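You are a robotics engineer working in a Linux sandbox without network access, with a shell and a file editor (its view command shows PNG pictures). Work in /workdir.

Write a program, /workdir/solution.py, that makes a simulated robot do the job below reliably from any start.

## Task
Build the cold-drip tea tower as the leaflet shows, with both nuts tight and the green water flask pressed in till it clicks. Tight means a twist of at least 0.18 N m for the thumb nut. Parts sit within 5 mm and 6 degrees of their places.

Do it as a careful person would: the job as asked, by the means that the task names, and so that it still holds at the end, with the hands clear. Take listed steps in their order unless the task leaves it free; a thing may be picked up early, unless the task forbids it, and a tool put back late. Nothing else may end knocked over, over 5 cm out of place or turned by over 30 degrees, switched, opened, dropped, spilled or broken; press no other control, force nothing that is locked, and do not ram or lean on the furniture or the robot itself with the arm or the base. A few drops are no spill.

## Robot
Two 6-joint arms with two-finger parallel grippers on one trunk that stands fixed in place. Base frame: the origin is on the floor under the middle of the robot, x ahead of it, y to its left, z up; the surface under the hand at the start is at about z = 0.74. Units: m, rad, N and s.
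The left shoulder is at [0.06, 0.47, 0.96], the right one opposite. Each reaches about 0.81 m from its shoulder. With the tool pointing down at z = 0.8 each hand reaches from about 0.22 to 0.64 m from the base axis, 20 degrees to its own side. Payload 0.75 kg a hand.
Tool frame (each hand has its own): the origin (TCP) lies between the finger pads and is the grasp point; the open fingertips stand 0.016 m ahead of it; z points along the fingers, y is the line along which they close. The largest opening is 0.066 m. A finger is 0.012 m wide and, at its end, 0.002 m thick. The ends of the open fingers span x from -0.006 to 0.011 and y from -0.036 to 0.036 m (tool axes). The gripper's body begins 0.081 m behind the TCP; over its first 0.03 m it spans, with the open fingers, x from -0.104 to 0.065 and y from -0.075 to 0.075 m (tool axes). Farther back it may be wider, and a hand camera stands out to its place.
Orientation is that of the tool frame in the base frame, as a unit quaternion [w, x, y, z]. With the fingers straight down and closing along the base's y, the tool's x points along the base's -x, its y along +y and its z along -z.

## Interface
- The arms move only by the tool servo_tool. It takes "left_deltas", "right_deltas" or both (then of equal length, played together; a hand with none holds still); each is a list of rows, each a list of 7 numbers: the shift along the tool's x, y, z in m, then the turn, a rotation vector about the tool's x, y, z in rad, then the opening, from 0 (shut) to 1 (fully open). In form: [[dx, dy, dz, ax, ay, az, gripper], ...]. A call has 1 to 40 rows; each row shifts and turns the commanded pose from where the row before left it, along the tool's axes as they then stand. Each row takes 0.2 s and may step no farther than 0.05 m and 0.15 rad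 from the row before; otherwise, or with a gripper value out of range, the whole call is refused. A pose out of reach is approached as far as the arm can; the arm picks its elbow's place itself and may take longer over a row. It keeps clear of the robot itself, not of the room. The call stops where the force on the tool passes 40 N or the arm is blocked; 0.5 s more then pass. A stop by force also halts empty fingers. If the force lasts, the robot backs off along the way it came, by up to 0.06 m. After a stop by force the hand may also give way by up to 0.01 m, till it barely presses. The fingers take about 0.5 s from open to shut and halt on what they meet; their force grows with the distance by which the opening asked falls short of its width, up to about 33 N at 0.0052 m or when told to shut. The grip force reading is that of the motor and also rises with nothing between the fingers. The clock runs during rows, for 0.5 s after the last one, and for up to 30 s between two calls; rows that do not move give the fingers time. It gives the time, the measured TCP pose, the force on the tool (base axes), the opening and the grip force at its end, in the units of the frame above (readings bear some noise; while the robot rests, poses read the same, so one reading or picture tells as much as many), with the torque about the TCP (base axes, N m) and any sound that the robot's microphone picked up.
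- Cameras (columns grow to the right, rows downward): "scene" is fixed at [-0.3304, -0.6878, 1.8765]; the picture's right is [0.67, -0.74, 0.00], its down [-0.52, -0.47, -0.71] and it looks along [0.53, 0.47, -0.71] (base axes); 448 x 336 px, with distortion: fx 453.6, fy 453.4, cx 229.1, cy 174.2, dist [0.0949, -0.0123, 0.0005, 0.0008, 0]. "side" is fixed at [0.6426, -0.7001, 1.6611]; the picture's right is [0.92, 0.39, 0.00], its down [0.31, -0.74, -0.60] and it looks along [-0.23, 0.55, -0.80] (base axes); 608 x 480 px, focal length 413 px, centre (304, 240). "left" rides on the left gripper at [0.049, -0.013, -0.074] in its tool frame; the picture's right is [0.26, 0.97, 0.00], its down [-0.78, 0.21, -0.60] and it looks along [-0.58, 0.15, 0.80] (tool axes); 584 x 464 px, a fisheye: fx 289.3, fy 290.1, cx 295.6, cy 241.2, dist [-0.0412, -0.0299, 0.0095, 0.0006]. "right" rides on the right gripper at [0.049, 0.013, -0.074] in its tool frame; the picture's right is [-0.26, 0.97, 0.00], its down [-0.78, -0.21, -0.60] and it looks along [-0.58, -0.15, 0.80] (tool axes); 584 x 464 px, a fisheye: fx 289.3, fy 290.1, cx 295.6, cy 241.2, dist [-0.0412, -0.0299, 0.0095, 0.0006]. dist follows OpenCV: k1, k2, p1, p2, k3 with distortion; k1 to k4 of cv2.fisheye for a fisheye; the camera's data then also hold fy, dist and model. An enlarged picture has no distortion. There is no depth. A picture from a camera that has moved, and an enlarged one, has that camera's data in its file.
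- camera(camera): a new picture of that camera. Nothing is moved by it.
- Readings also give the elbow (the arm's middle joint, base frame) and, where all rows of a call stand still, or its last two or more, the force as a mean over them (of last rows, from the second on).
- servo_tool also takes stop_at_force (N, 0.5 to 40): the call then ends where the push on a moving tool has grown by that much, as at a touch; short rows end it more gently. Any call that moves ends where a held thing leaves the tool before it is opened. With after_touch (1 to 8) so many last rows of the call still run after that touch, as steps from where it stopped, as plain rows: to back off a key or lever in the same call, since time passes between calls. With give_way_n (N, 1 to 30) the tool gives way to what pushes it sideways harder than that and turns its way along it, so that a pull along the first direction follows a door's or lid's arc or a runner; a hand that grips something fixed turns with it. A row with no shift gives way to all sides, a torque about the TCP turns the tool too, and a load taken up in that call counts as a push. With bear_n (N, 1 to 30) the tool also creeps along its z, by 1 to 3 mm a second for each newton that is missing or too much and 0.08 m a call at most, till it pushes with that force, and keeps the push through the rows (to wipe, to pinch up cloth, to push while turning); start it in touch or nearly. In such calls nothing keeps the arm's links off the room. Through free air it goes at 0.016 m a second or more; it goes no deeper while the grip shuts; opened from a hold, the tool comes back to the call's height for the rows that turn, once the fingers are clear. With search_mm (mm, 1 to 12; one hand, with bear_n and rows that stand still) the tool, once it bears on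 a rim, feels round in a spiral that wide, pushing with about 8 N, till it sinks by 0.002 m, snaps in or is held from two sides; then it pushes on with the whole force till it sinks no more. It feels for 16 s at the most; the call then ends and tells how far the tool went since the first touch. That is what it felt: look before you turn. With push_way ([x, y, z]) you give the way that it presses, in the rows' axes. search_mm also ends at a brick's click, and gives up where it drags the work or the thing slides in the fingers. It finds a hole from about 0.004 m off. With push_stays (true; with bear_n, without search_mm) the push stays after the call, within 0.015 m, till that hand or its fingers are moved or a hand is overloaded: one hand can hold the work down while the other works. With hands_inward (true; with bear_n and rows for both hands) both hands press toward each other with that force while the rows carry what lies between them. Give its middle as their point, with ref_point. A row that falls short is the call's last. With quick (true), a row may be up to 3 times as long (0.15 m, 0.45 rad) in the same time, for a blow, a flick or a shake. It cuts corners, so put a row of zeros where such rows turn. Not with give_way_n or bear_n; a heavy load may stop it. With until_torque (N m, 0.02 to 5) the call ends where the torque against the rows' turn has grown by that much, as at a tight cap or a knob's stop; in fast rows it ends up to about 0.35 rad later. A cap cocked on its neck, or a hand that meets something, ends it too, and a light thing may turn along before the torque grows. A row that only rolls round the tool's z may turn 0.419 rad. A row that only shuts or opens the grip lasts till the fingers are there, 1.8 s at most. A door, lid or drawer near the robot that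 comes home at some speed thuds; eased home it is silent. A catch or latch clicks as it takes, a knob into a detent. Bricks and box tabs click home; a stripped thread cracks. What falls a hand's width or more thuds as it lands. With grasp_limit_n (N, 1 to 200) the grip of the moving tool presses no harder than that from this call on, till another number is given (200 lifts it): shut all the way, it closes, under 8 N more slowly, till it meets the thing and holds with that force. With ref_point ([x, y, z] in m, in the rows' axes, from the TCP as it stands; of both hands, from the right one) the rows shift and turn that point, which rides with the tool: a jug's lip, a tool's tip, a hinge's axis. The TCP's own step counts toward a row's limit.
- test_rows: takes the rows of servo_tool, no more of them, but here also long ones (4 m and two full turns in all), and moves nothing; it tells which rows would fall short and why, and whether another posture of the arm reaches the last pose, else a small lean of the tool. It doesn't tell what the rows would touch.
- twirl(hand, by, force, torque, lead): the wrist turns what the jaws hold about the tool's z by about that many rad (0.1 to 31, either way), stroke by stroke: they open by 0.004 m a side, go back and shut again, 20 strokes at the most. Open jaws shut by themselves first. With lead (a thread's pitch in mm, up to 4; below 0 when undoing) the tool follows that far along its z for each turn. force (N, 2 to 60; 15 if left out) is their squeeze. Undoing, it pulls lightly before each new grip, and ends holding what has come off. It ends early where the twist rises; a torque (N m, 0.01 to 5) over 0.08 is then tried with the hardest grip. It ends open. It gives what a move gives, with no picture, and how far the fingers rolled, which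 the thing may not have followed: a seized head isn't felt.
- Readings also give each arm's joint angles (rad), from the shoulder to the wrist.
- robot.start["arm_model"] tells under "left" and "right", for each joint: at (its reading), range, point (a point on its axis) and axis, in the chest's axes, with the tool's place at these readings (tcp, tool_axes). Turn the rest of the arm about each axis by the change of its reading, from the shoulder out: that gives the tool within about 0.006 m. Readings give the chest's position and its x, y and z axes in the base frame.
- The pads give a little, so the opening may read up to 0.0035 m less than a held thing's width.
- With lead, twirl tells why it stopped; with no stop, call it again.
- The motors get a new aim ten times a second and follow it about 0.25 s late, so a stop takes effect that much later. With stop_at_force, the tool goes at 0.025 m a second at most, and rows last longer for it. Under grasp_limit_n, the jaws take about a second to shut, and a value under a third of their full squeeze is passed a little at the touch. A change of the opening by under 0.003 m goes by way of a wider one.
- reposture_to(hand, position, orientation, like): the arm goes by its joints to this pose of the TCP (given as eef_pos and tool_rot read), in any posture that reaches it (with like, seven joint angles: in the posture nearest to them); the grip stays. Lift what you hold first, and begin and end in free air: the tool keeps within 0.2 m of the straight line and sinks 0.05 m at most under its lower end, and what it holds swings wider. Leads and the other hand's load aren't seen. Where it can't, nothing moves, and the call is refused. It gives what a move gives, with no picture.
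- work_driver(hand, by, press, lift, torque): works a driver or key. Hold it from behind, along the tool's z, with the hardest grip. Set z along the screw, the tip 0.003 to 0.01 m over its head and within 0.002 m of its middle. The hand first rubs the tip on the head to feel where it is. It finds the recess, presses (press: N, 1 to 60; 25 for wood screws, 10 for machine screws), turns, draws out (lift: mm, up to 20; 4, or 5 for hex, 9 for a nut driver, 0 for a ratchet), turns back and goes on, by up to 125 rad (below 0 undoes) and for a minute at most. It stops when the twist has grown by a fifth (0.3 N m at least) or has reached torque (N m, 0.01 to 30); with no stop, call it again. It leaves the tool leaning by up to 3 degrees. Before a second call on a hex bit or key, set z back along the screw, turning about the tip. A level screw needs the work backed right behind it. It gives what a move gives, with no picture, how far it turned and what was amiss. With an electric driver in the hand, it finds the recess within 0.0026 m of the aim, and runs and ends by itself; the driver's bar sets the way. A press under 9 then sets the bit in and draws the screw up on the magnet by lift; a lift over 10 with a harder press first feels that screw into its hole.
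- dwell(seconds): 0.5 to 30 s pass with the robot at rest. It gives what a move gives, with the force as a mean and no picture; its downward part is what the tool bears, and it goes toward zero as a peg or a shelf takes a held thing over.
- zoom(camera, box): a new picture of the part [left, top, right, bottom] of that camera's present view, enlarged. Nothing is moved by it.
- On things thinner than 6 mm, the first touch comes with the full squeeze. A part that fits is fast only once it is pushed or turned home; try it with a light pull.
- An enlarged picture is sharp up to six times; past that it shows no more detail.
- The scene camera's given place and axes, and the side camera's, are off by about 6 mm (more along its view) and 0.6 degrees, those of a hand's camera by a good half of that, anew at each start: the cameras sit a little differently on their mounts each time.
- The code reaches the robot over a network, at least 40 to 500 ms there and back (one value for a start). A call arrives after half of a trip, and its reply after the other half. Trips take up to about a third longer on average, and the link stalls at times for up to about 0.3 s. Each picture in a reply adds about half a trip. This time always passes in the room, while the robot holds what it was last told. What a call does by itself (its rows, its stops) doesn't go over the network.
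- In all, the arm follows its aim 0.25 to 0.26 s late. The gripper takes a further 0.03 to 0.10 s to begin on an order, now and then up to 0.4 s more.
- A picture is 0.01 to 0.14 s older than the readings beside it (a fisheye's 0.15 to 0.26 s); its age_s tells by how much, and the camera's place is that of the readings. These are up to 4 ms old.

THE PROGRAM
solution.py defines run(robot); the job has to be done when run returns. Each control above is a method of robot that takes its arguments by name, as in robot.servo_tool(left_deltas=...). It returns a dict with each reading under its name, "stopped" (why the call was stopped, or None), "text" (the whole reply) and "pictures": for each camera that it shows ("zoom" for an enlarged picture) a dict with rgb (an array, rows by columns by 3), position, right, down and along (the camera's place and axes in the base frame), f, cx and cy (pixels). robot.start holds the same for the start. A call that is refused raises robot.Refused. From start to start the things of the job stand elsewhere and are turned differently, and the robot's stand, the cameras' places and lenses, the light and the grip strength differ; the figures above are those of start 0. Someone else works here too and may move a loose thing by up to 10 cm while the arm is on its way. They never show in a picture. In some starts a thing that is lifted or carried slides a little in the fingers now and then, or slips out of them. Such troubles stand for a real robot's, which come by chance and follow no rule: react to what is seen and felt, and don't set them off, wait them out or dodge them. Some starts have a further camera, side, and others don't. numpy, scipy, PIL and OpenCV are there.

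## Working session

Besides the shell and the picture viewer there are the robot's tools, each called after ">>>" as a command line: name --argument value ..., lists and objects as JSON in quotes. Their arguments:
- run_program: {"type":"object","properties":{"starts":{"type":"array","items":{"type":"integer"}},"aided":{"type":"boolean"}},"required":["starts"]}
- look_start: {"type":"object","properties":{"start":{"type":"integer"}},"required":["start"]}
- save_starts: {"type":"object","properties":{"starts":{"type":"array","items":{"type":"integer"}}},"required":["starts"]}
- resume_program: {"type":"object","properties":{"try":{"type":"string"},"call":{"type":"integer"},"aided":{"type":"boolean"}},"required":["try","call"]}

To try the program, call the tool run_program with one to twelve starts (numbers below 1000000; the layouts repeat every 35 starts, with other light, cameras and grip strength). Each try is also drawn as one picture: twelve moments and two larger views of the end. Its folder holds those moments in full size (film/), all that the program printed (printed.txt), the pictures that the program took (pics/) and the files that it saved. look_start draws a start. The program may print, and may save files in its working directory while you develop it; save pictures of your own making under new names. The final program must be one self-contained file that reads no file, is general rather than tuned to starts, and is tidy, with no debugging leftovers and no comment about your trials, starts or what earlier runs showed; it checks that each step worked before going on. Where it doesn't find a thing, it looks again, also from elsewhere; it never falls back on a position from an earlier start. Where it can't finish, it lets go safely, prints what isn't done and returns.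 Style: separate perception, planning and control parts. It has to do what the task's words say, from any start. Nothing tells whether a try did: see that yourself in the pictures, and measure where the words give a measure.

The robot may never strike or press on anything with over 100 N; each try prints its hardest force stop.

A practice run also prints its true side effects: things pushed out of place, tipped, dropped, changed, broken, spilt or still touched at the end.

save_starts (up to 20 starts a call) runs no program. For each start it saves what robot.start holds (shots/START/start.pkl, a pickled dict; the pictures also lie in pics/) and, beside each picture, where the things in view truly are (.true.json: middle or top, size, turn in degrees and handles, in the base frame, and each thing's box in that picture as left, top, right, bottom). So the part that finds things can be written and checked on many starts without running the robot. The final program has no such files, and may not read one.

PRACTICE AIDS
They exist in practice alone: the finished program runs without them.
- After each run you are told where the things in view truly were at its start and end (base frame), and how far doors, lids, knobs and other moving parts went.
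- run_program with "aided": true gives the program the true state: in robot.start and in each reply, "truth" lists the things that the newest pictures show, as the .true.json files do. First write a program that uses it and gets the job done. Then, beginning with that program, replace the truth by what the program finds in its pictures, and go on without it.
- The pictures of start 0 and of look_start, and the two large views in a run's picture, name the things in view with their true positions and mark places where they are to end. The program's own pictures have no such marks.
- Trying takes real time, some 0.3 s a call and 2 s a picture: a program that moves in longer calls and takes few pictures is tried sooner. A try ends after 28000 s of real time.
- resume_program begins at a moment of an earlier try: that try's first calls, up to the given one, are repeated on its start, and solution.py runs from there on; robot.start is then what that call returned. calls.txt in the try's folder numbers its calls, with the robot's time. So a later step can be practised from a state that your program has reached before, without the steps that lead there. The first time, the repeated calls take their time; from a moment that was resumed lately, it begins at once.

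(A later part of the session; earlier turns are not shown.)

```bash
cd /workdir; cat src/30* src/35*
```

```text
# ======================================================================================
# Perception: pictures
# ======================================================================================

class Station:
    """Where a hand's camera stood for some pictures, from both arms' readings at the time."""

    def __init__(self, own, other):
        self.chain, self.q, self.gap = own
        self.other = other
        self.update()

    def update(self):
        """Follows a change of the arm's calibration."""
        self.frame = self.chain.camera(self.q)

    @property
    def middle(self):
        return self.frame[:3, 3]

    def robot_pieces(self):
        """The solids of the robot that may be in the way."""
        return arm_pieces(self.chain, self.q, self.gap)[:4] + arm_pieces(*self.other)


class View:
    """A picture of a hand's camera, whole or enlarged."""

    def __init__(self, picture, station):
        self.rgb, self.station = picture["rgb"], station
        self.focal = np.array([picture["f"], picture.get("fy", picture["f"])])
        self.centre = np.array([picture["cx"], picture["cy"]]) - 0.5
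        self.fisheye = picture["dist"] if picture.get("model") == "fisheye" else None
        self.size = np.array(self.rgb.shape[1::-1])
        self.tone = cv2.GaussianBlur(np.log(self.rgb + np.float32(25)), (0, 0), 0.7)
        rows = cv2.blur(self.tone, (1, 5))[::4]
        self.grain = max(np.median(length(rows[:, 2:] - rows[:, :-2])) / 2, 0.003)

    @property
    def frame(self):
        return self.station.frame

    @property
    def eye(self):
        return self.station.middle

    def _bent(self, angle):
        k, square = self.fisheye, angle * angle
        return angle * (1 + square * (k[0] + square * (k[1] + square * (k[2] + square * k[3]))))

    def pixels_of(self, local):
        """Pixels of points in the camera's frame."""
        if self.fisheye is None:
            flat = local[..., :2] / np.maximum(local[..., 2:], 1e-3)
        else:
            radius = length(local[..., :2])[..., None] + 1e-12
            angle = np.minimum(np.arctan2(radius, local[..., 2:]), 1.5)
            flat = local[..., :2] * self._bent(angle) / radius
        return flat * self.focal + self.centre

    def project(self, points):
        return self.pixels_of(within(self.frame, points))

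    def slopes(self, points):
        """Pixels of points, and their change (n, 2, 3) with the points' places."""
        pixels = self.project(points)
        return pixels, np.stack([(self.project(points + step) - pixels) / 1e-5
                                 for step in np.eye(3) * 1e-5], -1)

    def bearings(self, pixels):
        """Unit rays through pixels, in the camera's frame."""
        flat = (pixels - self.centre) / self.focal
        if self.fisheye is None:
            return unit(np.c_[flat, np.ones(len(flat))])
        table = np.linspace(0, 1.5, 600)
        angle = np.interp(length(flat), self._bent(table), table)
        return np.c_[unit(flat) * np.sin(angle)[:, None], np.cos(angle)]

    def shows(self, pixels, border=4):
        """Which pixels lie in the picture."""
        inside = ((pixels > border) & (pixels < self.size - 1 - border)).all(-1)
        if self.fisheye is not None:
            inside &= length(pixels - self.centre) < self.focal[0] - border
        return inside

    def free(self):
        return self.free_pixels(5)

    def free_cells(self, points):
        """Rows and columns of those points that lie in the picture and clear of the robot."""
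        pixels = self.project(points)
        columns, rows = pixels[self.shows(pixels)].astype(int).T
        return rows[self.free[rows, columns] > 0], columns[self.free[rows, columns] > 0]

    def free_pixels(self, border):
        """A mask of the picture, less the robot and a border round it."""
        free = self.shows(np.dstack(np.meshgrid(*map(np.arange, self.size))), 0).astype(np.uint8)
        for piece in self.station.robot_pieces():
            corners = within(self.frame, carry(piece.frame, piece.solid.corners))
            local = np.linspace(corners[:, None], corners[None], 12).reshape(-1, 3)
            local = local[local[:, 2] > 0.3 * length(local)]
            if len(local) > 2:
                cv2.fillConvexPoly(free, cv2.convexHull(self.pixels_of(local).astype(np.int32)), 0)
        return cv2.erode(free, np.ones((2 * border + 1,) * 2, np.uint8))


# ======================================================================================
# Perception: self-calibration of the arms
# ======================================================================================

class Calibration:
    """Finds both arms' errors from what their cameras see of the still room."""

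    def __init__(self, chains):
        self.chains = list(chains)
        self.width = len(Chain.ERROR_SPREAD)
        self.mean = np.zeros(self.width * len(self.chains))
        self.information = np.diag(np.tile(Chain.ERROR_SPREAD ** -2, len(self.chains)))

    def values(self):
        return np.concatenate([chain.errors for chain in self.chains])

    def shift(self, step, views):
        for chain, part in zip(self.chains, step.reshape(-1, self.width)):
            chain.errors = chain.errors + part
        for view in views:
            view.station.update()

    def jacobian(self, station):
        """Twist of a camera for a change of each error of both arms."""
        result = np.zeros((6, len(self.mean)))
        first = self.chains.index(station.chain) * self.width
        result[:, first:first + self.width] = station.chain.camera_jacobian(station.q)
        return result

    def solve(self, views):
        """Calibrates; returns the least number of agreeing sightings that an arm has."""
        found = [self._features(view) for view in views]
        owner = np.concatenate([np.full(len(at), i) for i, (at, _) in enumerate(found)])
        rays = np.vstack([view.bearings(at) for view, (at, _) in zip(views, found)])
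        pairs = self._matches([descriptors for _, descriptors in found])
        pairs = self._fit_pairs(views, owner, rays, pairs)
        seen = owner[self._fit_tracks(views, owner, rays, pairs)]
        return min(sum(views[i].station.chain is chain for i in seen) for chain in self.chains)

    @staticmethod
    def _features(view):
        grey = (np.sqrt(cv2.cvtColor(view.rgb, cv2.COLOR_RGB2GRAY) / 255) * 255).astype(np.uint8)
        sift = cv2.SIFT_create(1200, 3, 0.012, 10, 1.3, enable_precise_upscale=True)
        keys, descriptors = sift.detectAndCompute(grey, view.free_pixels(16))
        if len(keys) < 2:
            return np.zeros((2, 2)), np.zeros((2, 128), np.float32)
        descriptors = np.sqrt(descriptors / (descriptors.sum(1, keepdims=True) + 1e-6))
        return np.array([key.pt for key in keys]), descriptors

    @staticmethod
    def _matches(descriptors):
        first = np.cumsum([0] + [len(d) for d in descriptors])
        pairs = []
        for i, j in itertools.combinations(range(len(descriptors)), 2):
            alike = descriptors[i] @ descriptors[j].T
            rows, best = np.arange(len(alike)), alike.argmax(1)
            top = alike[rows, best]
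            mutual = alike.max(0)[best] == top
            alike[rows, best] = 0
            good = mutual & (1 - top < 0.6 * (1 - alike.max(1)))
            if good.sum() >= 15:
                pairs.append(np.c_[first[i] + rows[good], first[j] + best[good]])
        return np.vstack(pairs) if pairs else np.zeros((0, 2), int)

    def _state(self, views):
        poses = np.array([view.frame for view in views])
        return poses[:, :3, 3], poses[:, :3, :3], np.array([self.jacobian(v.station) for v in views])

    def _fit_pairs(self, views, owner, rays, pairs):
        """Makes the two rays of each match meet; returns the matches for which they do."""
        i, j = owner[pairs.T]
        for tolerance in np.geomspace(0.1, 0.002, 22):
            places, axes, slopes = self._state(views)
            a, b = np.einsum("nij,nj->ni", axes[owner], rays)[pairs.T]
            line = places[j] - places[i]
            across_a, across_b, normal = np.cross(line, a), np.cross(line, b), np.cross(a, b)
            norm = np.hypot(length(across_a), length(across_b)) + 1e-3
            miss = (line * normal).sum(1) / norm
            by_line = normal - (miss / norm)[:, None] * (np.cross(a, across_a) + np.cross(b, across_b))
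            rows = (np.einsum("nk,nkp->np", np.c_[-by_line, np.cross(across_b, a)], slopes[i])
                    + np.einsum("nk,nkp->np", np.c_[by_line, np.cross(b, across_a)], slopes[j]))
            rows /= norm[:, None]
            weighted = rows.T / (tolerance ** 2 + miss ** 2) / 4
            pull = weighted @ miss + self.information @ (self.values() - self.mean)
            self.shift(-np.linalg.solve(weighted @ rows + self.information, pull), views)
        return pairs[np.abs(miss) < 0.004]

    def _fit_tracks(self, views, owner, rays, pairs):
        """Bundle adjustment; returns the features that agree with the result."""
        graph = sparse.coo_matrix((np.ones(len(pairs)), pairs.T), (len(rays),) * 2)
        label = connected_components(graph, directed=False)[1]
        used = np.flatnonzero(np.bincount(label)[label] >= 3)
        if len(used) < 30:
            return used
        track = np.unique(label[used], return_inverse=True)[1]
        gather = sparse.csr_matrix((np.ones(len(used)), (track, np.arange(len(used)))))
        owner, rays = owner[used], rays[used]

        def by_track(terms):
            return (gather @ terms.reshape(len(used), -1)).reshape(-1, *terms.shape[1:])

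        places, axes, _ = self._state(views)
        ray = np.einsum("nij,nj->ni", axes[owner], rays)
        across = np.eye(3) * 1.000001 - ray[:, :, None] * ray[:, None]
        points = np.linalg.solve(by_track(across), by_track(across @ places[owner, :, None]))[..., 0]
        for tolerance in np.r_[np.geomspace(0.006, 0.0015, 8), [0.0015] * 4]:
            places, axes, slopes = self._state(views)
            sight = points[track] - places[owner]
            way = unit(sight)
            miss = way - np.einsum("nij,nj->ni", axes[owner], rays)
            weight = (length(sight) > 0.08) / (0.003 * (1 + (length(miss) / tolerance) ** 2 / 2))
            by_point = (np.eye(3) - way[:, :, None] * way[:, None]) / length(sight)[:, None, None]
            by_camera = np.concatenate([-by_point, np.cross(np.eye(3), way[:, None])], 2)
            by_error = weight[:, None, None] * by_camera @ slopes[owner]
            by_point, weighted = weight[:, None, None] * by_point, weight[:, None] * miss
            spread = np.linalg.inv(by_track(by_point @ by_point) + np.eye(3))
            coupling = by_track(by_point @ by_error)
            point_pull = by_track(by_point @ weighted[..., None])
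            flat, reduced = by_error.reshape(-1, len(self.mean)), spread @ coupling
            information = (self.information + flat.T @ flat
                           - np.einsum("nip,niq->pq", coupling, reduced))
            pull = (self.information @ (self.values() - self.mean) + flat.T @ weighted.ravel()
                    - np.einsum("nip,ni->p", reduced, point_pull[..., 0]))
            step = -np.linalg.solve(information, pull)
            points -= (spread @ point_pull)[..., 0] + reduced @ step
            self.shift(step, views)
        self.mean, self.information = self.values(), information
        agree = length(miss) < 0.004
        self.landmarks = points[by_track(agree * 1.0) >= 4]
        return used[agree]


# ======================================================================================
# Perception: fitting parts to the edges in pictures
# ======================================================================================

def clearness(contrast):
    return contrast ** 2 / (contrast ** 2 + 0.012 ** 2)


class Outline:
    """The edges of one thing that one view should show."""

    def __init__(self, thing, view, screens):
        self.thing, self.view = thing, view
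        eye = within(thing.frame, view.eye)
        step = np.clip(5 * length(eye - thing.solid.middle) / view.focal[0], 2 * MM, 4 * MM)
        points, tangents = thing.solid.edges(eye, step)
        places = carry(thing.frame, points)
        keep = view.shows(view.project(places)) & (np.abs((unit(eye - points) * tangents).sum(1)) < 0.97)
        for screen in screens:
            if screen is not thing and keep.any() and self._may_hide(screen):
                keep[keep] = ~screen.hides(places[keep], view.eye, self._margin(screen))
        self.points, self.tangents = points[keep], tangents[keep]

    @staticmethod
    def _margin(screen):
        return -0.2 * MM if isinstance(screen, Thing) else 1.0 * MM

    def _may_hide(self, screen):
        ways = np.array([screen.middle, self.thing.middle]) - self.view.eye
        reaches = np.array([screen.solid.reach, self.thing.solid.reach]) / length(ways)
        apart = np.arccos(np.clip(unit(ways[0]) @ unit(ways[1]), -1, 1))
        return reaches.max() > 1 or apart < np.arcsin(reaches).sum()

    def match(self, tolerance):
        """Looks across each edge point for the likeliest edge in the picture.

        Gives the points, the pixels by which they move across the edge for a shift, the
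        pixels by which they miss, the tolerance in pixels and the edges' contrast.
        """
        places = carry(self.thing.frame, self.points)
        pixels, slopes = self.view.slopes(places)
        along = unit(np.einsum("nij,nj->ni", slopes, self.tangents @ self.thing.frame[:3, :3].T))
        across = along[:, ::-1] * [1, -1]
        rates = np.einsum("ni,nij->nj", across, slopes)
        spread = np.clip(tolerance * length(rates), 0.7, 24)
        reach = int(2.5 * spread.max()) + 3
        steps = np.arange(-reach, reach + 1)
        line = pixels[:, None] + steps[:, None] * across[:, None]
        strip = np.mean([cv2.remap(self.view.tone, np.float32(line + aside * along[:, None]), None,
                                   cv2.INTER_LINEAR, borderMode=cv2.BORDER_REPLICATE)
                         for aside in (-2.4, -1.2, 0, 1.2, 2.4)], 0)
        contrast = length(strip[:, 2:] - strip[:, :-2]) / 2
        before, here, after = contrast[:, :-2], contrast[:, 1:-1], contrast[:, 2:]
        peak = (here > before) & (here >= after)
        offsets = steps[2:-2] + peak * (before - after) / (2 * np.minimum(before - 2 * here + after, -1e-6))
        here = here * peak
        best = (clearness(here) * np.sqrt(here) * np.exp(-0.5 * (offsets / spread[:, None]) ** 2)).argmax(1)
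        rows = np.arange(len(best))
        return places, rates, offsets[rows, best], spread, here[rows, best]

    def support(self):
        """For each edge point, how well the picture bears it out: 0 to 1."""
        _, _, miss, spread, contrast = self.match(0.6 * MM)
        odds = (contrast / (2.3 * self.view.grain)) ** 4
        return odds / (1 + odds) * np.exp(-0.5 * (miss / spread) ** 2)

    def darkness(self):
        """How much darker than the picture at large it is just inside the edge points."""
        inside = carry(self.thing.frame, 0.7 * self.points + 0.3 * self.points.mean(0))
        return np.median(self.view.tone[::8, ::8, 0]) - self.view.tone[self.view.free_cells(inside)][:, 0]


def outlines_of(things, views, screens):
    found = [Outline(thing, view, pieces + list(screens))
             for view, pieces in ((view, view.station.robot_pieces()) for view in views) for thing in things
             if view.shows(view.project(carry(thing.frame, thing.solid.skin))).any()]
    return [outline for outline in found if len(outline.points) >= 6]


def support_of(thing, outlines):
    """The share of a thing's edges that the pictures bear out.

    It is reckoned for the edges across each of the thing's axes, and the least one counts.
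    """
    outlines = [outline for outline in outlines if outline.thing is thing]
    if sum(len(outline.points) for outline in outlines) < 20:
        return 0.0
    across = 1.001 - np.vstack([outline.tangents for outline in outlines]) ** 2
    return (np.concatenate([outline.support() for outline in outlines]) @ across / across.sum(0)).min()


class Fit:
    """Moves things and cameras, each within its spread, till edges and pictures agree.

    `spreads` gives for each thing and station that may move six standard deviations: of the
    shift of its middle and of its turn, in base axes.
    """

    def __init__(self, things, views, screens, spreads, calibration=None):
        self.things, self.views, self.screens, self.calibration = things, views, screens, calibration
        self.slots = {body: slice(6 * i, 6 * i + 6) for i, body in enumerate(spreads)}
        self.prior = np.diag(np.concatenate(list(spreads.values())) ** -2.0)
        self.moved = np.zeros(len(self.prior))
        self.arms = slice(len(self.prior), None)
        if calibration:
            self.prior = block_diag(self.prior, calibration.information)
            self.moved = np.r_[self.moved, calibration.values() - calibration.mean]
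        self.information, self.outlines = self.prior, []

    def solve(self, tolerance, finest=0.3 * MM):
        count = 3 + int(3 * np.log(tolerance / finest))
        for k, tolerance in enumerate(np.r_[np.geomspace(tolerance, finest, count), finest]):
            if k in (0, count // 2):
                self.outlines = outlines_of(self.things, self.views, self.screens)
            self._step(tolerance)
        return self

    def support(self, thing):
        return support_of(thing, self.outlines)

    def doubt(self, thing, point):
        """The standard deviations of the place of a point of a thing."""
        slot = self.slots[thing]
        lever = np.c_[np.eye(3), np.cross(np.eye(3), thing.middle - point)]
        return np.sqrt(np.diag(lever @ np.linalg.inv(self.information)[slot, slot] @ lever.T))

    def _step(self, tolerance):
        information, pull = self.prior.copy(), -self.prior @ self.moved
        for outline in self.outlines:
            thing, view = outline.thing, outline.view
            places, rates, miss, spread, contrast = outline.match(tolerance)
            rows = np.zeros((len(miss), len(pull)))
            by_camera = -np.c_[rates, np.cross(places - view.eye, rates)]
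            if thing in self.slots:
                rows[:, self.slots[thing]] = np.c_[rates, np.cross(places - thing.middle, rates)]
            if view.station in self.slots:
                rows[:, self.slots[view.station]] = by_camera
            elif self.calibration:
                rows[:, self.arms] = by_camera @ self.calibration.jacobian(view.station)
            weighted = rows.T * (clearness(contrast) / (1 + (miss / spread) ** 2) ** 2 / spread ** 2 / 2)
            information += weighted @ rows
            pull += weighted @ miss
        step = np.linalg.solve(information, pull)
        self.information, self.moved = information, self.moved + step
        for body, slot in self.slots.items():
            pivot = pose(body.middle)
            body.frame = nudged(pivot, step[slot]) @ inverse(pivot) @ body.frame
        if self.calibration:
            self.calibration.shift(step[self.arms], self.views)


def spread_of(level, height, tilt, yaw):
    return np.array([level, level, height, tilt, tilt, yaw])


# ======================================================================================
# Perception: finding parts on the table
# ======================================================================================

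def tint_of(tone):
    return np.stack([tone[..., 0] - tone[..., 1], tone[..., 2] - tone[..., 1], tone[..., 1]], -1)


class Overview:
    """The table from above, as several views agree on it at each height."""

    CELL, LAYER, COARSE = 1.5 * MM, 3 * MM, 8

    def __init__(self, views, low, high):
        self.low = np.array(low, float)
        self.blocks = np.ceil(np.subtract(high, low) / self.CELL / self.COARSE).astype(int)
        self.views, self.layers = views, {}
        self.pictures = [np.dstack([view.tone - self._mat_tone(view), view.free]) for view in views]

    @staticmethod
    def _mat_tone(view):
        spots = np.mgrid[0.28:0.7:0.01, -0.55:0.5:0.01, TABLE_Z:1].reshape(3, -1).T
        tones = view.tone[view.free_cells(spots)]
        return np.median(tones if len(tones) > 20 else view.tone.reshape(-1, 3), 0)

    def layer(self, index):
        """The edges (as doubled directions) and the tint that the views show on one level."""
        if index not in self.layers:
            cells = (np.indices(self.blocks).transpose(1, 2, 0) + 0.5) * self.COARSE - 0.5
            spots = np.dstack([self.low + cells * self.CELL,
                               np.full(self.blocks, TABLE_Z + index * self.LAYER)])
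            total = np.zeros((*self.blocks * self.COARSE, 6), np.float32)
            for view, picture in zip(self.views, self.pictures):
                self._add_view(total, view, picture, spots)
            mean = total[..., :5] / (total[..., 5:] + 0.05)
            edges = cv2.GaussianBlur(mean[..., :2], (0, 0), 0.7).view(np.complex64)
            self.layers[index] = edges, np.float16(tint_of(mean[..., 2:]))
        return self.layers[index]

    def _add_view(self, total, view, picture, spots):
        sight, pixels, n = view.eye - spots, view.project(spots), self.COARSE
        worth = np.clip(0.3 * sight[..., 2] / length(sight) ** 2, 0, 1) ** 2
        j, i, wide, high = cv2.boundingRect(np.uint8(view.shows(pixels, -10) & (worth > 0.03)))
        if not wide:
            return
        fine = cv2.resize(np.float32(np.dstack([pixels, worth])[i:i + high, j:j + wide]), None, fx=n, fy=n)
        flat = cv2.remap(picture, fine[..., :2], None, cv2.INTER_LINEAR)
        weight = fine[..., 2] * cv2.erode(np.floor(flat[..., 3]), np.ones((3, 3)))
        dx, dy = (cv2.Sobel(flat, -1, *order, scale=1 / 8) for order in ((0, 1), (1, 0)))
        xx, yy, xy = (cv2.transform(a * b, np.ones((1, 4))) for a, b in ((dx, dx), (dy, dy), (dx, dy)))
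        scale = weight / (cv2.dilate(xx + yy, np.ones((3, 3))) + 0.025 ** 2)
        total[i * n:(i + high) * n, j * n:(j + wide) * n] += cv2.merge(
            [(xx - yy) * scale, 2 * xy * scale] + [plane * weight for plane in cv2.split(flat)])

    def candidates(self, kind, rest, count):
        """The likeliest places of a part that lies on the table as `rest` has it, with scores.

        A guess is a cell and a turn. Coarse guesses are sifted by tint, then by edges too;
        the best of them are refined.
        """
        period = kind.period if abs(rest[2, 2]) > 0.99 else 2 * np.pi
        yaws = np.linspace(0, period, int(period * kind.shape.reach / (3 * MM)) + 1, endpoint=False)
        body, shape = Thing(kind, rest), (*self.blocks * self.COARSE, len(yaws))
        top = self._top_of(body)
        likeness = {index: tint_likeness(kind, self.layer(index)[1]) for index in set(self._levels(top))}
        near = cv2.blur(np.float32(np.max(list(likeness.values()), 0)), (35, 35))[::3, ::3]
        cells = np.argwhere(near >= min(0.06 + kind.shape.reach, near.max())) * 3
        guesses = np.vstack([np.c_[cells, np.full(len(cells), k)] for k in range(0, len(yaws), 2)])
        guesses = guesses[np.argsort(-self._tint_score(guesses, yaws, top[::4], likeness))[:80000]]

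        def judged(guesses):
            return (self._edge_score(guesses, yaws, body)
                    * (0.15 + self._tint_score(guesses, yaws, top, likeness)))

        guesses = guesses[np.argsort(-judged(guesses))[:2000]]
        around = np.argwhere(np.ones((3, 3, min(3, len(yaws))))) - 1
        guesses = (guesses[:, None] + around).reshape(-1, 3) % shape
        score = judged(guesses)
        found = []
        for _ in range(count):
            best = guesses[score.argmax()]
            place = pose([*self.low + best[:2] * self.CELL, TABLE_Z], about_z(yaws[best[2]]))
            found.append((score.max(), Thing(kind, place @ rest)))
            score[length(guesses[:, :2] - best[:2]) * self.CELL < 24 * MM] = -1
        return found

    @staticmethod
    def _top_of(body):
        """Some points of a body that show from above."""
        skin = carry(body.frame, body.solid.skin)
        low, high = skin.min(0), skin.max(0)
        columns = np.mgrid[low[0]:high[0]:11j, low[1]:high[1]:9j, high[2]:0:-MM]
        columns = columns.reshape(3, 99, -1).transpose(1, 2, 0)
        depth = body.distance(columns)
        solid = depth.min(1) < -0.7 * MM
        return columns[solid, (depth[solid] < 0).argmax(1)]

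    def _levels(self, points):
        return np.rint(points[:, 2] / self.LAYER).astype(int)

    def _cells(self, guesses, yaws, point):
        """Flat indices of the cells on which each guess puts a point of the part."""
        turned, width = complex(*point[:2]) * np.exp(1j * yaws) / self.CELL, self.blocks[1] * self.COARSE
        shifts = (np.rint(turned.real) * width + np.rint(turned.imag)).astype(int)
        return guesses[:, 0] * width + guesses[:, 1] + shifts[guesses[:, 2]]

    def _tint_score(self, guesses, yaws, points, likeness):
        return sum(likeness[level].take(self._cells(guesses, yaws, point), mode="clip")
                   for point, level in zip(points, self._levels(points))) / len(points)

    def _edge_score(self, guesses, yaws, body):
        points, tangents = body.edges(np.array([1e-3, 0, 5]), max(body.solid.reach / 14, 3 * MM))
        flat = np.abs(tangents[:, 2]) < 0.5
        total = 0
        for point, tangent, level in zip(points[flat], tangents[flat], self._levels(points[flat])):
            edges = self.layer(level)[0].take(self._cells(guesses, yaws, point), mode="clip")
            total -= (edges * np.exp(-2j * (heading(tangent) + yaws))[guesses[:, 2]]).real
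        return total / flat.sum()


def tint_likeness(kind, tint):
    spread = np.r_[0.04 + 0.25 * np.abs(kind.tint[:2]) + 0.05 * length(kind.tint[:2]), 0.35]
    return np.exp(-0.5 * (((tint - kind.tint) / spread) ** 2).sum(-1))
```

```bash
cd /workdir; cat src/40*
```

```text
# ======================================================================================
# Perception: what stands where
# ======================================================================================

TABLE_AREA = np.array([[0.2, -0.72], [0.9, 0.66]])
ON_TABLE = spread_of(10 * MM, 0.1 * MM, 0.001, 0.2)
FALLEN = spread_of(10 * MM, 2 * MM, 0.05, 0.2)
ON_TOWER = spread_of(1 * MM, 0.5 * MM, 0.006, 0.01)
IN_HAND = spread_of(3 * MM, 3 * MM, 0.04, 0.03)
CAMERA_PLAY = spread_of(1 * MM, 1 * MM, 0.003, 0.003)
SHOWS_FROM_AFAR, SHOWS = 0.33, 0.45


def play_of(views):
    return {view.station: CAMERA_PLAY for view in views}


def best_views(thing, views, count):
    def worth(view):
        shown = len(view.free_cells(carry(thing.frame, thing.solid.skin))[0])
        return shown / length(view.eye - thing.middle)
    return [view for view in sorted(views, key=worth)[-count:] if worth(view) > 0]


def gap_between(first, second):
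    return second.distance(carry(first.frame, first.solid.skin)).min()


def overlap(first, second):
    return (length(first.middle - second.middle) < first.solid.reach + second.solid.reach
            and min(gap_between(first, second), gap_between(second, first)) < -0.5 * MM)


class Scene:
    """The parts found so far, and the leaflet, which is in the arms' way.

    `built` gives the pose in which each part of the tower belongs, the plinth first.
    """

    def __init__(self, chains):
        self.calibration = Calibration(chains)
        self.things, self.built = [], {}
        self.furniture = [Placed(PLATFORM, pose()),
                          Placed(box((200, 1000), (-800, 800), (700, 840)), pose())]

    def all_of(self, kind):
        return [thing for thing in self.things if thing.kind is kind]

    def missing(self):
        return [kind for kind, count in STOCK.items() for _ in range(count - len(self.all_of(kind)))]

    def loose(self, *kinds):
        return [thing for thing in self.things if thing.kind in kinds and thing not in self.built]

    def forget(self, thing):
        self.things.remove(thing)
        self.built.pop(thing, None)

    def straighten(self):
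        """Takes the tower, which sways a little under a hand, to stand straight again."""
        for thing, frame in self.built.items():
            thing.frame = frame

    def take_stock(self, views):
        """Calibrates the arms and finds the parts, both from the same views."""
        self.calibration.solve(views)
        for _ in range(2):
            if self.missing() and self.search(views, *TABLE_AREA):
                spreads = dict.fromkeys(self.things, ON_TABLE)
                Fit(self.things, views, self.things, spreads, self.calibration).solve(2 * MM)
        self.furniture[1:] = [self._leaflet(self.calibration.landmarks)]

    def search(self, views, low, high, fallen=False):
        """Looks for the missing parts in an area of the table; returns those it finds."""
        overview, found = Overview(views, low, high), []
        guesses = [guess for kind in dict.fromkeys(self.missing())
                   for rest in (kind.rests if fallen else [kind.rest])
                   for guess in overview.candidates(kind, rest, 3 * STOCK[kind])]
        guesses = [thing for score, thing in sorted(guesses, key=lambda guess: -guess[0]) if score > 0.15]
        while guesses := [guess for guess in guesses if guess.kind in self.missing()
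                          and not any(overlap(guess, other) for other in self.things)]:
            rivals = [guess for guess in guesses if guess is guesses[0]
                      or fallen and guess.kind is guesses[0].kind and overlap(guess, guesses[0])]
            shares = [self.refit(rival, best_views(rival, views, 6)) for rival in rivals]
            if max(shares) > SHOWS_FROM_AFAR:
                found.append(rivals[np.argmax(shares)])
                self.things.append(found[-1])
            guesses = [guess for guess in guesses if guess not in rivals]
        return found

    def refit(self, thing, views):
        """Measures a loose part anew; tells how well it shows."""
        laid_out = np.allclose(thing.frame[2], raised(thing.kind.rest, TABLE_Z)[2], atol=0.003)
        spread, before = ON_TABLE if laid_out else FALLEN, thing.frame
        Fit([thing], views, self.things, {thing: spread}).solve(2.5 * MM, 1 * MM)
        share = Fit([thing], views, self.things, {thing: spread, **play_of(views)}).solve(1 * MM).support(thing)
        thing.spin_like(before)
        self.find_knob(thing, views)
        for view in views:
            view.station.update()
        return share

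    def find_knob(self, thing, views):
        """Turns the dripper, which is round but for its dark knob, till that fits the pictures."""
        def evidence(angle):
            frame = spun(thing.frame, angle)
            outlines = outlines_of([Thing(KNOB, frame)], views, [Thing(DRIPPER, frame), *others])
            return 3 * np.cos(angle) + sum(
                (outline.support() - 0.4) @ (0.5 + 2 * outline.tangents[:, 1] ** 2)
                + np.tanh(outline.darkness() - 0.2).sum() for outline in outlines)

        if thing.kind is DRIPPER:
            others, best = [other for other in self.things if other is not thing], 0
            for angles in (np.arange(-np.pi, np.pi, 0.03), np.linspace(-0.02, 0.02, 5)):
                best = max(best + angles, key=evidence)
            thing.frame = spun(thing.frame, best)

    def confirm(self, thing, views):
        """Tells whether a loose part is about where it was; if so, it is measured anew."""
        before = thing.frame
        if self.refit(thing, views) < SHOWS:
            thing.frame = before
        return thing.frame is not before

    def measure_at_tower(self, thing, views, pivot):
        """Measures a part at the tower against what is built; tells how well it shows."""
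        self.straighten()
        self.track(thing, [view for view in views if view.fisheye is not None], pivot)
        others = [other for other in self.built if other is not thing]
        spreads = {thing: IN_HAND, **dict.fromkeys(others[1:], ON_TOWER), **play_of(views)}
        share = Fit([thing] + others, views, self.things, spreads).solve(1.5 * MM).support(thing)
        self.find_knob(thing, views)
        return share

    def track(self, thing, views, pivot):
        """Finds a part again that may have slid or swung about the y axis of `pivot`."""
        expected, random, best = thing.frame, np.random.default_rng(0), (-1, None)
        for attempt in range(24):
            slip = random.normal(0, [4 * MM, MM, 4 * MM, 0.05, 0.15, 0.05]) * np.sqrt(attempt / 8)
            thing.frame = pivot @ nudged(pose(), slip) @ inverse(pivot) @ expected
            Fit([thing], views, self.things, {thing: 2 * IN_HAND}).solve(3 * MM, 1 * MM)
            fit = Fit([thing], views, self.things, {thing: IN_HAND, **play_of(views)}).solve(0.8 * MM, 0.5 * MM)
            best = max(best, (fit.support(thing), thing.frame), key=lambda found: found[0])
            for view in views:
                view.station.update()
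            if best[0] > 0.75 - 0.012 * attempt:
                break
        thing.frame = best[1]

    @staticmethod
    def _leaflet(landmarks):
        """A block behind the leaning plane on which most of the high landmarks lie."""
        points = landmarks[(np.abs(landmarks - [0.8, 0.1, 0.92]) < [0.25, 0.6, 0.13]).all(1)]
        if len(points) < 20:
            return Placed(box((680, 1000), (-150, 500), (740, 1040)), pose())
        trios = points[np.random.default_rng(0).integers(len(points), size=(200, 3))]
        normals = unit(np.cross(trios[:, 1] - trios[:, 0], trios[:, 2] - trios[:, 0]))
        close = np.abs(((points - trios[:, :1]) * normals[:, None]).sum(2)) < 4 * MM
        points = points[close[(close.sum(1) * (length(normals) > 0.9)).argmax()]]
        normal = np.linalg.svd(points - points.mean(0), full_matrices=False)[2][2]
        normal *= np.sign(normal[0])
        across = unit(np.cross(UP, normal))
        frame = pose(points.mean(0), np.c_[normal, across, np.cross(normal, across)])
        local = within(frame, points) / MM
        return Placed(box((-2, 150), (local[:, 1].min() - 25, local[:, 1].max() + 25),
                          (-300, local[:, 2].max() + 25)), frame)
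```

```bash
cd /workdir; cat src/50*
```

```text
# ======================================================================================
# Planning: the leaflet's steps and the ways to hold each part
# ======================================================================================

class Setback(Exception):
    """Something did not go as planned; the step has to be tried again."""


class Lost(Setback):
    """A part has slipped from the fingers or isn't where it was; it has to be looked for."""

    def __init__(self, thing, how):
        super().__init__(f"the {thing.kind.name} {how}")
        self.thing = thing


class Step(NamedTuple):
    """A part goes onto a `support`: its foot comes `height` mm above the support's foot
    and `aside` mm along the plinth from the middle, after `depth` mm of sliding in
    and, before that, `lead_in` mm of passing over something loosely."""

    kind: Kind
    support: Kind
    height: float
    depth: float
    aside: float = 0
    lead_in: float = 0


STEPS = (
    Step(POST, PLINTH, 6, 24, POST_OFFSET),
    Step(POST, PLINTH, 6, 24, -POST_OFFSET),
    Step(CARAFE, PLINTH, 25, 5),
    Step(FUNNEL, CARAFE, 77, 8),
    Step(SQUARE_SHELF, POST, 134, 118, lead_in=25),
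    Step(CHAMBER, SQUARE_SHELF, -2.5, 14.5),
    Step(SIEVE, CHAMBER, 27, 48),
    Step(TEA_BALL, SIEVE, 53, 5),
    Step(SPREADER, SIEVE, 51.5, 6.5),
    Step(ROUND_SHELF, POST, 252, 25),
    Step(NUT, POST, 271.5, 5.5, POST_OFFSET),
    Step(NUT, POST, 271.5, 5.5, -POST_OFFSET),
    Step(DRIPPER, ROUND_SHELF, -6, 18),
    Step(FLASK, DRIPPER, 27.5, 12.5),
    Step(LID, FLASK, 81, 7))


class Grasp(NamedTuple):
    """The tool's pose in a part's frame, the width held, and how much it is disliked."""

    frame: np.ndarray
    width: float
    cost: float


def grasps(width, spots, tilts, azimuths=(0,), pad=9):
    """Grasps with the point `pad` mm ahead of the TCP at each (x, z, cost) of a part."""
    return [Grasp(pose(np.array([x, 0, z]) * MM, aimed(np.radians(azimuth), np.radians(tilt)))
                  @ pose(np.array([-3, 0, -pad]) * MM), width * MM, cost)
            for x, z, cost in spots for tilt in tilts for azimuth in azimuths]


ANY_TILT = range(-90, 91, 10)
STEEP_TILT = range(-50, 51, 10)
GRASPS = {
    POST: grasps(22, [(0, 112, 0), (0, 85, 0.3), (0, 60, 0.8)], range(-130, 131, 10)),
    CARAFE: grasps(50, [(0, 77, 0)], ANY_TILT),
    FUNNEL: grasps(54, [(0, 14, 0)], ANY_TILT),
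    SQUARE_SHELF: grasps(56, [(-x, 10, 0) for x in (60, 68, 76)], (30, 40, 45, 50, 55), pad=11)
    + grasps(56, [(-x, 10, 1.5 + x / 60) for x in (0, 40)], STEEP_TILT, pad=11),
    CHAMBER: grasps(54, [(0, 58, 0)], ANY_TILT),
    SIEVE: grasps(54, [(0, 56, 0)], ANY_TILT, pad=11),
    TEA_BALL: grasps(27, [(0, 14, 0)], STEEP_TILT, pad=11),
    SPREADER: grasps(52, [(0, 14, 0)], ANY_TILT, pad=11),
    ROUND_SHELF: grasps(56, [(-x, 10, x / 60) for x in (0, 20, 40, 60, 76)], STEEP_TILT, pad=11),
    NUT: grasps(27.5, [(0, 11, 0)], ANY_TILT, pad=11),
    DRIPPER: grasps(44, [(0, 31, 0)], ANY_TILT, [a + b for a in (90, 270) for b in range(-45, 46, 15)]),
    FLASK: grasps(60, [(0, 68, 0)], ANY_TILT),
    LID: grasps(16, [(0, 23, 0)], (*STEEP_TILT, 55, 60, 65), pad=11)}
HOOKS = grasps(0, [(0, 0, 0)], (-45, -35, 35, 45), range(0, 360, 15), pad=16)

STROKES = ((np.pi * 5 / 6, 0.0), (np.pi * 2 / 3, 0.2), (np.pi / 2, 0.6), (np.pi / 3, 1.6))  # sweep, cost


def opening_for(width):
    return min(width + 20 * MM, FULL_GAP)


def lookalikes(kind, frame):
    """The poses in which a part looks the same as in `frame`."""
    angles = np.arange(0, 2 * np.pi - 0.01, kind.period or np.pi / 12)
    return np.array([spun(frame, angle) for angle in angles])


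# ======================================================================================
# Planning: room for the arms
# ======================================================================================

def strain(q):
    """How awkward postures are for fine work; infinite where they are unfit for it."""
    room = np.concatenate([np.minimum(q - JOINT_LOW, JOINT_HIGH - q) - 0.05,
                           (q[..., 2:3] - 0.45) / 2, (np.abs(q[..., 4:5]) - 0.22) / 2], -1)
    cost = np.exp(-room / 0.12).sum(-1) + 0.06 * (q[..., [3, 5]] ** 2).sum(-1) + 0.3 * (q[..., 4] < 0)
    return np.where((room > 0).all(-1), cost, np.inf)


@functools.cache
def skin_of(solid, step):
    return solid.skin(step)


class Clearance:
    """Tells how much room one arm, and what it holds, has to spare among obstacles."""

    PLENTY = 30 * MM

    def __init__(self, chain, gap, obstacles, load=None, floor=TABLE_Z):
        self.chain, self.obstacles, self.floor = chain, list(obstacles), floor
        self.middles = np.array([obstacle.middle for obstacle in self.obstacles])
        self.reaches = np.array([obstacle.solid.reach for obstacle in self.obstacles])
        skins = [carry(piece.frame, skin_of(piece.solid, (7 if k < 4 else 12) * MM))
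                 for k, piece in enumerate(hand_pieces(chain.side, gap))]
        self.hand = np.vstack(skins)
        self.margins = np.interp(self.hand[:, 2], [-0.16, -0.08, 0], np.array([10, 4, 0.5]) * MM)
        if load is not None:
            self.hand = np.vstack([self.hand, carry(load.frame, load.solid.skin)])
            self.margins = np.r_[self.margins, np.zeros(len(load.solid.skin))]
        self.limb = skin_of(ARM_PIECE, 24 * MM)
        self.margins = np.r_[self.margins, np.full(len(self.limb), 12 * MM)]

    def at(self, q):
        points = np.vstack([carry(self.chain.tool(q), self.hand),
                            carry(self.chain.limbs(q)[0], self.limb)])
        room = min(self.PLENTY, (points[:, 2] - self.floor - self.margins).min())
        near = cdist(self.middles, points) < self.reaches[:, None] + self.PLENTY
        for k in np.flatnonzero(near.any(1)):
            room = min(room, (self.obstacles[k].distance(points[near[k]]) - self.margins[near[k]]).min())
        return room

    def path(self, start, goal):
        """Postures that lead from `start` to `goal` with room to spare."""
        ends = np.array([start, goal])
        allowed = np.array([self.at(start), self.at(goal)]) - 2 * MM

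        def travel(a, b):
            return length((b - a) * [0.6, 0.6, 0.45, 0.15, 0.2, 0.1])

        def free(a, b, room):
            count = int(travel(a, b) / 0.02) + 2
            shares = np.linspace(0, 1, count)[np.argsort((np.arange(count) * 0.618 + 0.5) % 1)]
            return all(self.at(q) >= min(room, *(allowed + 0.15 * travel(ends, q)))
                       for q in a + shares[:, None] * (b - a))

        for room, count in ((20 * MM, 60), (12 * MM, 250)):
            stops = self._detours(start, goal, count)
            stops = np.vstack([ends] + [q for q in stops if self.at(q) >= room])
            cost, checked = travel(stops[:, None], stops) + 0.03, set()
            for _ in range(6 * count):
                total, previous = dijkstra(cost, indices=1, return_predecessors=True)
                if np.isinf(total[0]):
                    break
                route = [0]
                while route[-1] != 1:
                    route.append(previous[route[-1]])
                for a, b in itertools.pairwise(route):
                    if (a, b) not in checked and not free(stops[a], stops[b], room):
                        cost[a, b] = cost[b, a] = 0
                        break
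                    checked.add((a, b))
                else:
                    return stops[route[1:]]
        raise Setback(f"the {self.chain.side} arm has no free path")

    def _detours(self, start, goal, count):
        """Postures above and behind both ends, and scattered between them."""
        random, stops = np.random.default_rng(count), []
        for q in (start, goal):
            tool = self.chain.tool(q)
            stops += [self.chain.joints(raised(tool, up) @ pose((0, 0, -back)), q[4] < 0)
                      for up in (0, 0.04, 0.1, 0.2) for back in (0, 0.05, 0.12) if up or back]
        between = start + np.clip(random.uniform(-0.2, 1.2, (count, 1)), 0, 1) * (goal - start)
        stops = np.vstack([stops, between + random.normal([0, -0.3, 0.1, 0, 0, 0], 0.3, (count, 6))])
        return stops[((stops > JOINT_LOW + 0.08) & (stops < JOINT_HIGH - 0.08)).all(1)
                     & (stops[:, 2] > 0.5) & (np.abs(stops[:, 4]) > 0.25) & (stops[:, 1] > -0.9)]


# ======================================================================================
# Planning: taking, setting down and watching
# ======================================================================================

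class Stance(NamedTuple):
    """How an arm holds a part where it stands.

    It comes and goes by `rise` straight above, and can turn the part clockwise by `sweep`.
    """

    cost: float
    side: str
    grasp: Grasp
    part: np.ndarray
    flipped: bool
    rise: float
    sweep: float

    @property
    def tool(self):
        return self.part @ self.grasp.frame


class Move(NamedTuple):
    """A part is fitted, set down elsewhere or towed, from one stance to the other."""

    cost: float
    how: str
    thing: Thing
    take: Stance
    put: Stance


def cheapest(choices):
    return min(filter(None, choices), key=lambda choice: choice.cost, default=None)


def towed(frame, hook, way, count):
    """The poses of a flat part as its point `hook` is drawn along the table, `way` at a time."""
    frames = [frame]
    for _ in range(count):
        lever = frame[:3, :3] @ hook
        axes = about_z(np.cross(lever, way)[2] / (0.08 ** 2 + lever @ lever)) @ frame[:3, :3]
        frames.append(frame := pose(carry(frame, hook) + way - axes @ hook, axes))
    return frames


def passes(part, rise, sweep, spacing):
    """Poses that a part passes as it is raised, and as it is turned."""
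    return np.array([raised(part, height) for height in np.linspace(0, rise, 2 + int(rise / spacing))]
                    + [spun(part, -angle) for angle in np.arange(sweep, 0, -10 * spacing)])


class Planner:
    def __init__(self, scene, chains):
        self.scene, self.chains = scene, chains
        self.failures = collections.Counter()

    def obstacles(self, *left_out):
        return self.scene.furniture + [thing for thing in self.scene.things if thing not in left_out]

    def shun(self, stance):
        """Makes a way of holding a part that has failed less welcome."""
        self.failures[stance.side, id(stance.grasp)] += 1

    def supposing(self, gone=(), steps=()):
        """A planner for the scene without some things, and with some more steps done."""
        other = copy.copy(self)
        other.scene = scene = copy.copy(self.scene)
        scene.things, scene.built = [thing for thing in scene.things if thing not in gone], dict(scene.built)
        for step in steps:
            scene.things.append(Thing(step.kind, other.seat(step)))
            scene.built[scene.things[-1]] = scene.things[-1].frame
        return other

    def seat(self, step):
        """The pose in which a step's part belongs, on the parts as they now stand."""
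        plinth = self.scene.all_of(PLINTH)[0].frame
        yaw = wrap(heading(plinth[:3, 0]) + np.pi / 2, np.pi) - np.pi / 2
        place = carry(pose(plinth[:3, 3], about_z(yaw)), np.array([step.aside, 0, step.height]) * MM)
        spots = np.array([carry(thing.frame, UP * step.height * MM) for thing in self.scene.built
                          if thing.kind is step.support])
        if step.support is POST and not step.aside:
            place, yaw = spots.mean(0), yaw + wrap(heading(spots[1] - spots[0]) - yaw, np.pi)
        elif step.support is not PLINTH:
            place = spots[length((spots - place)[:, :2]).argmin()]
        return pose(place, about_z(yaw))

    def stances(self, side, thing, grasp, frame, rise, sweeps):
        """The stances within an arm's reach for a part at `frame`, the easiest first."""
        parts = lookalikes(thing.kind, frame)
        tools = parts @ grasp.frame
        parts, found = parts[(np.abs(tools[:, 2, 1]) < 0.14) & (tools[:, 2, 2] < 0.4)], []
        for (sweep, extra), flipped in itertools.product(sweeps, (False, True)):
            postures = self.chains[side].joints(passes(parts, rise, sweep, 0.04) @ grasp.frame, flipped)
            found += [Stance(cost + extra + self.failures[side, id(grasp)], side, grasp, part, flipped, rise, sweep)
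                      for cost, part in zip(strain(postures).max(0), parts) if cost < np.inf]
        return sorted(found, key=lambda stance: stance.cost)

    def roomy(self, thing, stances):
        """The best of these stances, now with the cost of its crampedness; None if none fits."""
        best = None
        if stances:
            chain = self.chains[stances[0].side]
            clearance = Clearance(chain, opening_for(stances[0].grasp.width), self.obstacles(thing))
        for stance in stances:
            if best and stance.cost > best.cost - 0.3:
                break
            room = np.inf
            for part in passes(stance.part, stance.rise, stance.sweep, 0.03):
                if room > 0:
                    room = min(room, clearance.at(chain.joints(part @ stance.grasp.frame, stance.flipped)))
            cost = stance.cost + np.exp(-room / (4 * MM))
            if room > 0 and (not best or cost < best.cost):
                best = stance._replace(cost=cost)
        return best

    @staticmethod
    def rise_over(thing, grasp, frame, depth):
        """How far the hand must rise to have its fingertips above a part, or the part out."""
        top = carry(frame, thing.solid.skin)[:, 2].max()
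        sunk = max(top - carry(frame @ grasp.frame, PAD)[2], 0)
        if not depth:
            return sunk + 40 * MM
        return max(depth, sunk * (thing.kind is not POST)) + 25 * MM

    def options(self, thing, frame, depth=0.0, sweeps=((0.0, 0.0),)):
        """For each arm and grasp, the stances in reach for a part that is `depth` deep in at `frame`."""
        return {(side, k): self.stances(side, thing, grasp, frame, self.rise_over(thing, grasp, frame, depth), sweeps)
                for side in self.chains for k, grasp in enumerate(GRASPS[thing.kind])}

    def can_take(self, thing, frame, limit=np.inf):
        """Whether there is a stance, cheaper than the limit, for a part at `frame`."""
        stances = (self.roomy(thing, stances) for stances in self.options(thing, frame).values())
        return any(stance and stance.cost < limit for stance in stances)

    def turning(self, nut):
        """The best stance in which to turn a nut that stands on its stud."""
        options = self.options(nut, nut.frame, 5 * MM, STROKES).values()
        stances = [stance for stances in options if (stance := self.roomy(nut, stances))]
        if not stances:
            raise Setback("no arm can turn the nut")
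        return min(stances, key=lambda stance: stance.cost + stance.tool[2, 2])

    def carry_between(self, thing, sources, targets, known):
        """The cheapest pair of stances with one grasp, and its cost."""
        def checked(stances):
            if id(stances) not in known:
                known[id(stances)] = stances, self.roomy(thing, stances)
            return known[id(stances)][1]

        def least(key):
            return sources[key][0].cost + targets[key][0].cost + sources[key][0].grasp.cost

        best, tries = (np.inf, None, None), 0
        for key in sorted((key for key in sources if sources[key] and targets[key]), key=least):
            if least(key) > best[0] or tries > 8:
                break
            if (put := checked(targets[key])) and (take := checked(sources[key])):
                tries += 1
                if take.cost + put.cost + take.grasp.cost < best[0]:
                    best = take.cost + put.cost + take.grasp.cost, take, put
        return best

    def next_move(self, step):
        """A move that brings one of the step's parts on its way, or takes another out of its way."""
        things = self.scene.loose(step.kind)
        if move := cheapest(self.transfer(thing, step) for thing in things) or self.tow(things[0]):
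            return move
        others = [other for other in self.scene.loose(*GRASPS) if other is not things[0]]
        for other in sorted(others, key=lambda other: gap_between(things[0], other))[:4]:
            without = self.supposing(gone=[other])
            if (without.transfer(things[0], step) or without.tow(things[0])) and (move := self.aside(other)):
                return move
        raise Setback(f"no arm can bring the {step.kind.name}")

    def hemmed_in(self):
        """The loose parts that the growing tower will make hard to reach."""
        loose, steps = self.scene.loose(*GRASPS), STEPS[len(self.scene.built) - 1:]
        now = self.supposing(loose)
        for index, step in enumerate(steps):
            later = self.supposing(loose, steps[:index])
            for thing in self.scene.loose(step.kind):
                if not later.can_take(thing, thing.frame, 2.0) and now.can_take(thing, thing.frame, 2.0):
                    yield thing

    def transfer(self, thing, step):
        """The move that fits a part; None if there is none.

        Where no arm can both take and fit it with ease, it is first set down elsewhere.
        """
        seat, depth, known = self.seat(step), (step.depth + step.lead_in) * MM, {}
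        at_seat = length((thing.frame - seat)[:2, 3]) < 15 * MM
        sources = self.options(thing, thing.frame, depth * at_seat)
        targets = self.options(thing, seat, depth)
        cost, take, put = self.carry_between(thing, sources, targets, known)
        best, found = Move(cost - 3.0, "fit", thing, take, put), 0
        for spot in self.free_spots(thing) if cost > 5.0 and self.can_take(thing, thing.frame) else ():
            between = self.options(thing, spot)
            onward = min(self.carry_between(thing, between, targets, known)[0], 20 + 100 * abs(spot[1, 3]))
            if onward < best.cost:
                cost, take, put = self.carry_between(thing, sources, between, known)
                found += onward + cost < 20
                best = cheapest([best, Move(onward + cost / 2, "set down", thing, take, put)])
            if found >= 12:
                break
        return best if best.take else None

    def aside(self, thing):
        """A move that sets a part down in a roomy place, in easy reach; None if there is none."""
        sources, known, obstacles = self.options(thing, thing.frame), {}, self.obstacles(thing)

        def crowding(frame):
            gaps = [gap_between(Thing(thing.kind, frame), other) - 0.08 * (other in self.scene.built)
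                    for other in obstacles + [thing]]
            return np.exp(-np.array(gaps) / 0.04).sum() + 0.5 * (abs(frame[1, 3]) < 0.2)

        spots = sorted(self.free_spots(thing, 0.5), key=crowding)[:12]
        pairs = [(crowding(spot), *self.carry_between(thing, sources, self.options(thing, spot), known))
                 for spot in spots]
        return cheapest(Move(3 * crowded + cost, "set down", thing, take, put)
                        for crowded, cost, take, put in pairs if take)

    def tow(self, thing):
        """A move that draws a shelf into reach by one of its holes; None if there is none."""
        wrists = np.array([carry(grasp.frame, -UP * HAND_LENGTH) for grasp in GRASPS[thing.kind]])
        shoulders = [chain.shoulder for chain in self.chains.values()]

        def stretch_to(frame):
            return cdist(carry(frame, np.vstack([wrists, wrists * [-1, 1, 1]])), shoulders).min()

        def room_at(frame):
            return min(gap_between(Thing(thing.kind, frame), other) for other in self.obstacles(thing))

        ends, least = [], min(12 * MM, room_at(thing.frame))
        homeward = heading(min(shoulders - thing.middle, key=length))
        for hole, azimuth in itertools.product(thing.solid.holes, homeward + np.radians(range(-50, 51, 10))):
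            hook = np.r_[hole.centre, 8 * MM if hole.half[0] > 10 * MM else 11 * MM]
            for count, frame in enumerate(towed(thing.frame, hook, about_z(azimuth)[:, 0] * 10 * MM, 24)):
                if room_at(frame) < least:
                    break
                if count % 2 and stretch_to(frame) < stretch_to(thing.frame) - 20 * MM:
                    ends.append((40 * max(stretch_to(frame), 0.52) + count / 20 + 3 * MM / hole.half[0],
                                 carry(thing.frame, hook), carry(frame, hook), frame))
        for cost, start, end, frame in sorted(ends, key=lambda end: end[0]):
            if take := self.hooking(thing, start, end):
                grasp = take.grasp._replace(frame=inverse(frame) @ pose(end) @ take.grasp.frame)
                return Move(cost, "tow", thing, take, take._replace(part=frame, grasp=grasp))
        return None

    def hooking(self, thing, start, end):
        """A stance in which the shut fingers can go from one point to another; None if there is none."""
        track = np.array([pose(point + UP * up) for point in np.linspace(start, end, 6) for up in (0, 40 * MM)])
        for side, chain in self.chains.items():
            choices = [(strain(postures).max() + self.failures[side, id(hook)], hook, flipped, postures)
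                       for hook in HOOKS for flipped in (False, True)
                       for postures in [chain.joints(track @ hook.frame, flipped)]]
            clearance = Clearance(chain, 0, self.obstacles(thing))
            for cost, hook, flipped, postures in sorted(choices, key=lambda choice: choice[0]):
                if cost < np.inf and all(clearance.at(q) > 2.5 * MM for q in postures):
                    return Stance(cost, side, hook, track[0], flipped, 40 * MM, 0.0)
        return None

    def free_spots(self, thing, width=0.3):
        """Poses on the table, clear of everything, where a part may be set down for a while."""
        kind, random = thing.kind, np.random.default_rng(0)
        guesses = random.uniform([0.27, -width, -np.pi], [0.52, width, np.pi], (900 if kind.period else 150, 3))
        obstacles, count = self.obstacles(thing), 0
        for x, y, yaw in guesses[np.argsort(length(np.abs(guesses[:, :2]) - [0.35, width - 0.3]))]:
            spot = Thing(kind, pose((x, y, TABLE_Z), about_z(yaw)) @ kind.rest)
            if (count < 150 and carry(spot.frame, kind.shape.skin)[:, 0].min() > 0.25
                    and all(gap_between(spot, other) > 20 * MM for other in obstacles)):
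                count += 1
                yield spot.frame

    def viewpoint(self, side, gap, spots, obstacles, azimuths, slope):
        """The cost and the posture of a good view of the spots; no posture if there is none.

        The camera should look along one of the azimuths, and down at about that slope.
        """
        chain, middle, random = self.chains[side], spots.mean(0), np.random.default_rng(1)
        nearest = 0.15 + 0.8 * length(spots - middle).max()
        low, high = [-np.pi, slope - 0.4, nearest, -np.pi, -0.3], [np.pi, slope + 0.5, nearest + 0.2, np.pi, 0.4]
        guesses = random.uniform(low, high, (4000, 5))
        angles = np.c_[guesses[:, 0], np.pi / 2 + guesses[:, 1], guesses[:, 3]]
        looks = Rotation.from_euler("ZYZ", angles)
        cameras = np.tile(pose(), (len(guesses), 1, 1))
        cameras[:, :3, 3] = middle - looks.apply(UP) * guesses[:, 2:3]
        cameras[:, :3, :3] = (looks * Rotation.from_euler("X", -guesses[:, 4:])).as_matrix()
        postures = chain.joints(cameras @ inverse(chain.eye()))
        cost = strain(postures) + 8 * (guesses[:, 2] - nearest) + 2 * (guesses[:, 1] - slope) ** 2
        cost += 2.5 * (1 - np.cos(guesses[:, :1] - azimuths).max(1))
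        clearance, best = Clearance(chain, gap, obstacles), (np.inf, None)
        for k in np.argsort(cost)[:250]:
            if cost[k] >= best[0]:
                break
            if clearance.at(postures[k]) >= 25 * MM:
                hidden = unit(within(cameras[k], spots))[:, 2] < 0.75
                for screen in obstacles + arm_pieces(chain, postures[k], gap)[:2]:
                    hidden |= screen.hides(spots, cameras[k, :3, 3], 0)
                if cost[k] + 4 * hidden.mean() < best[0]:
                    best = cost[k] + 4 * hidden.mean(), postures[k]
        return best
```

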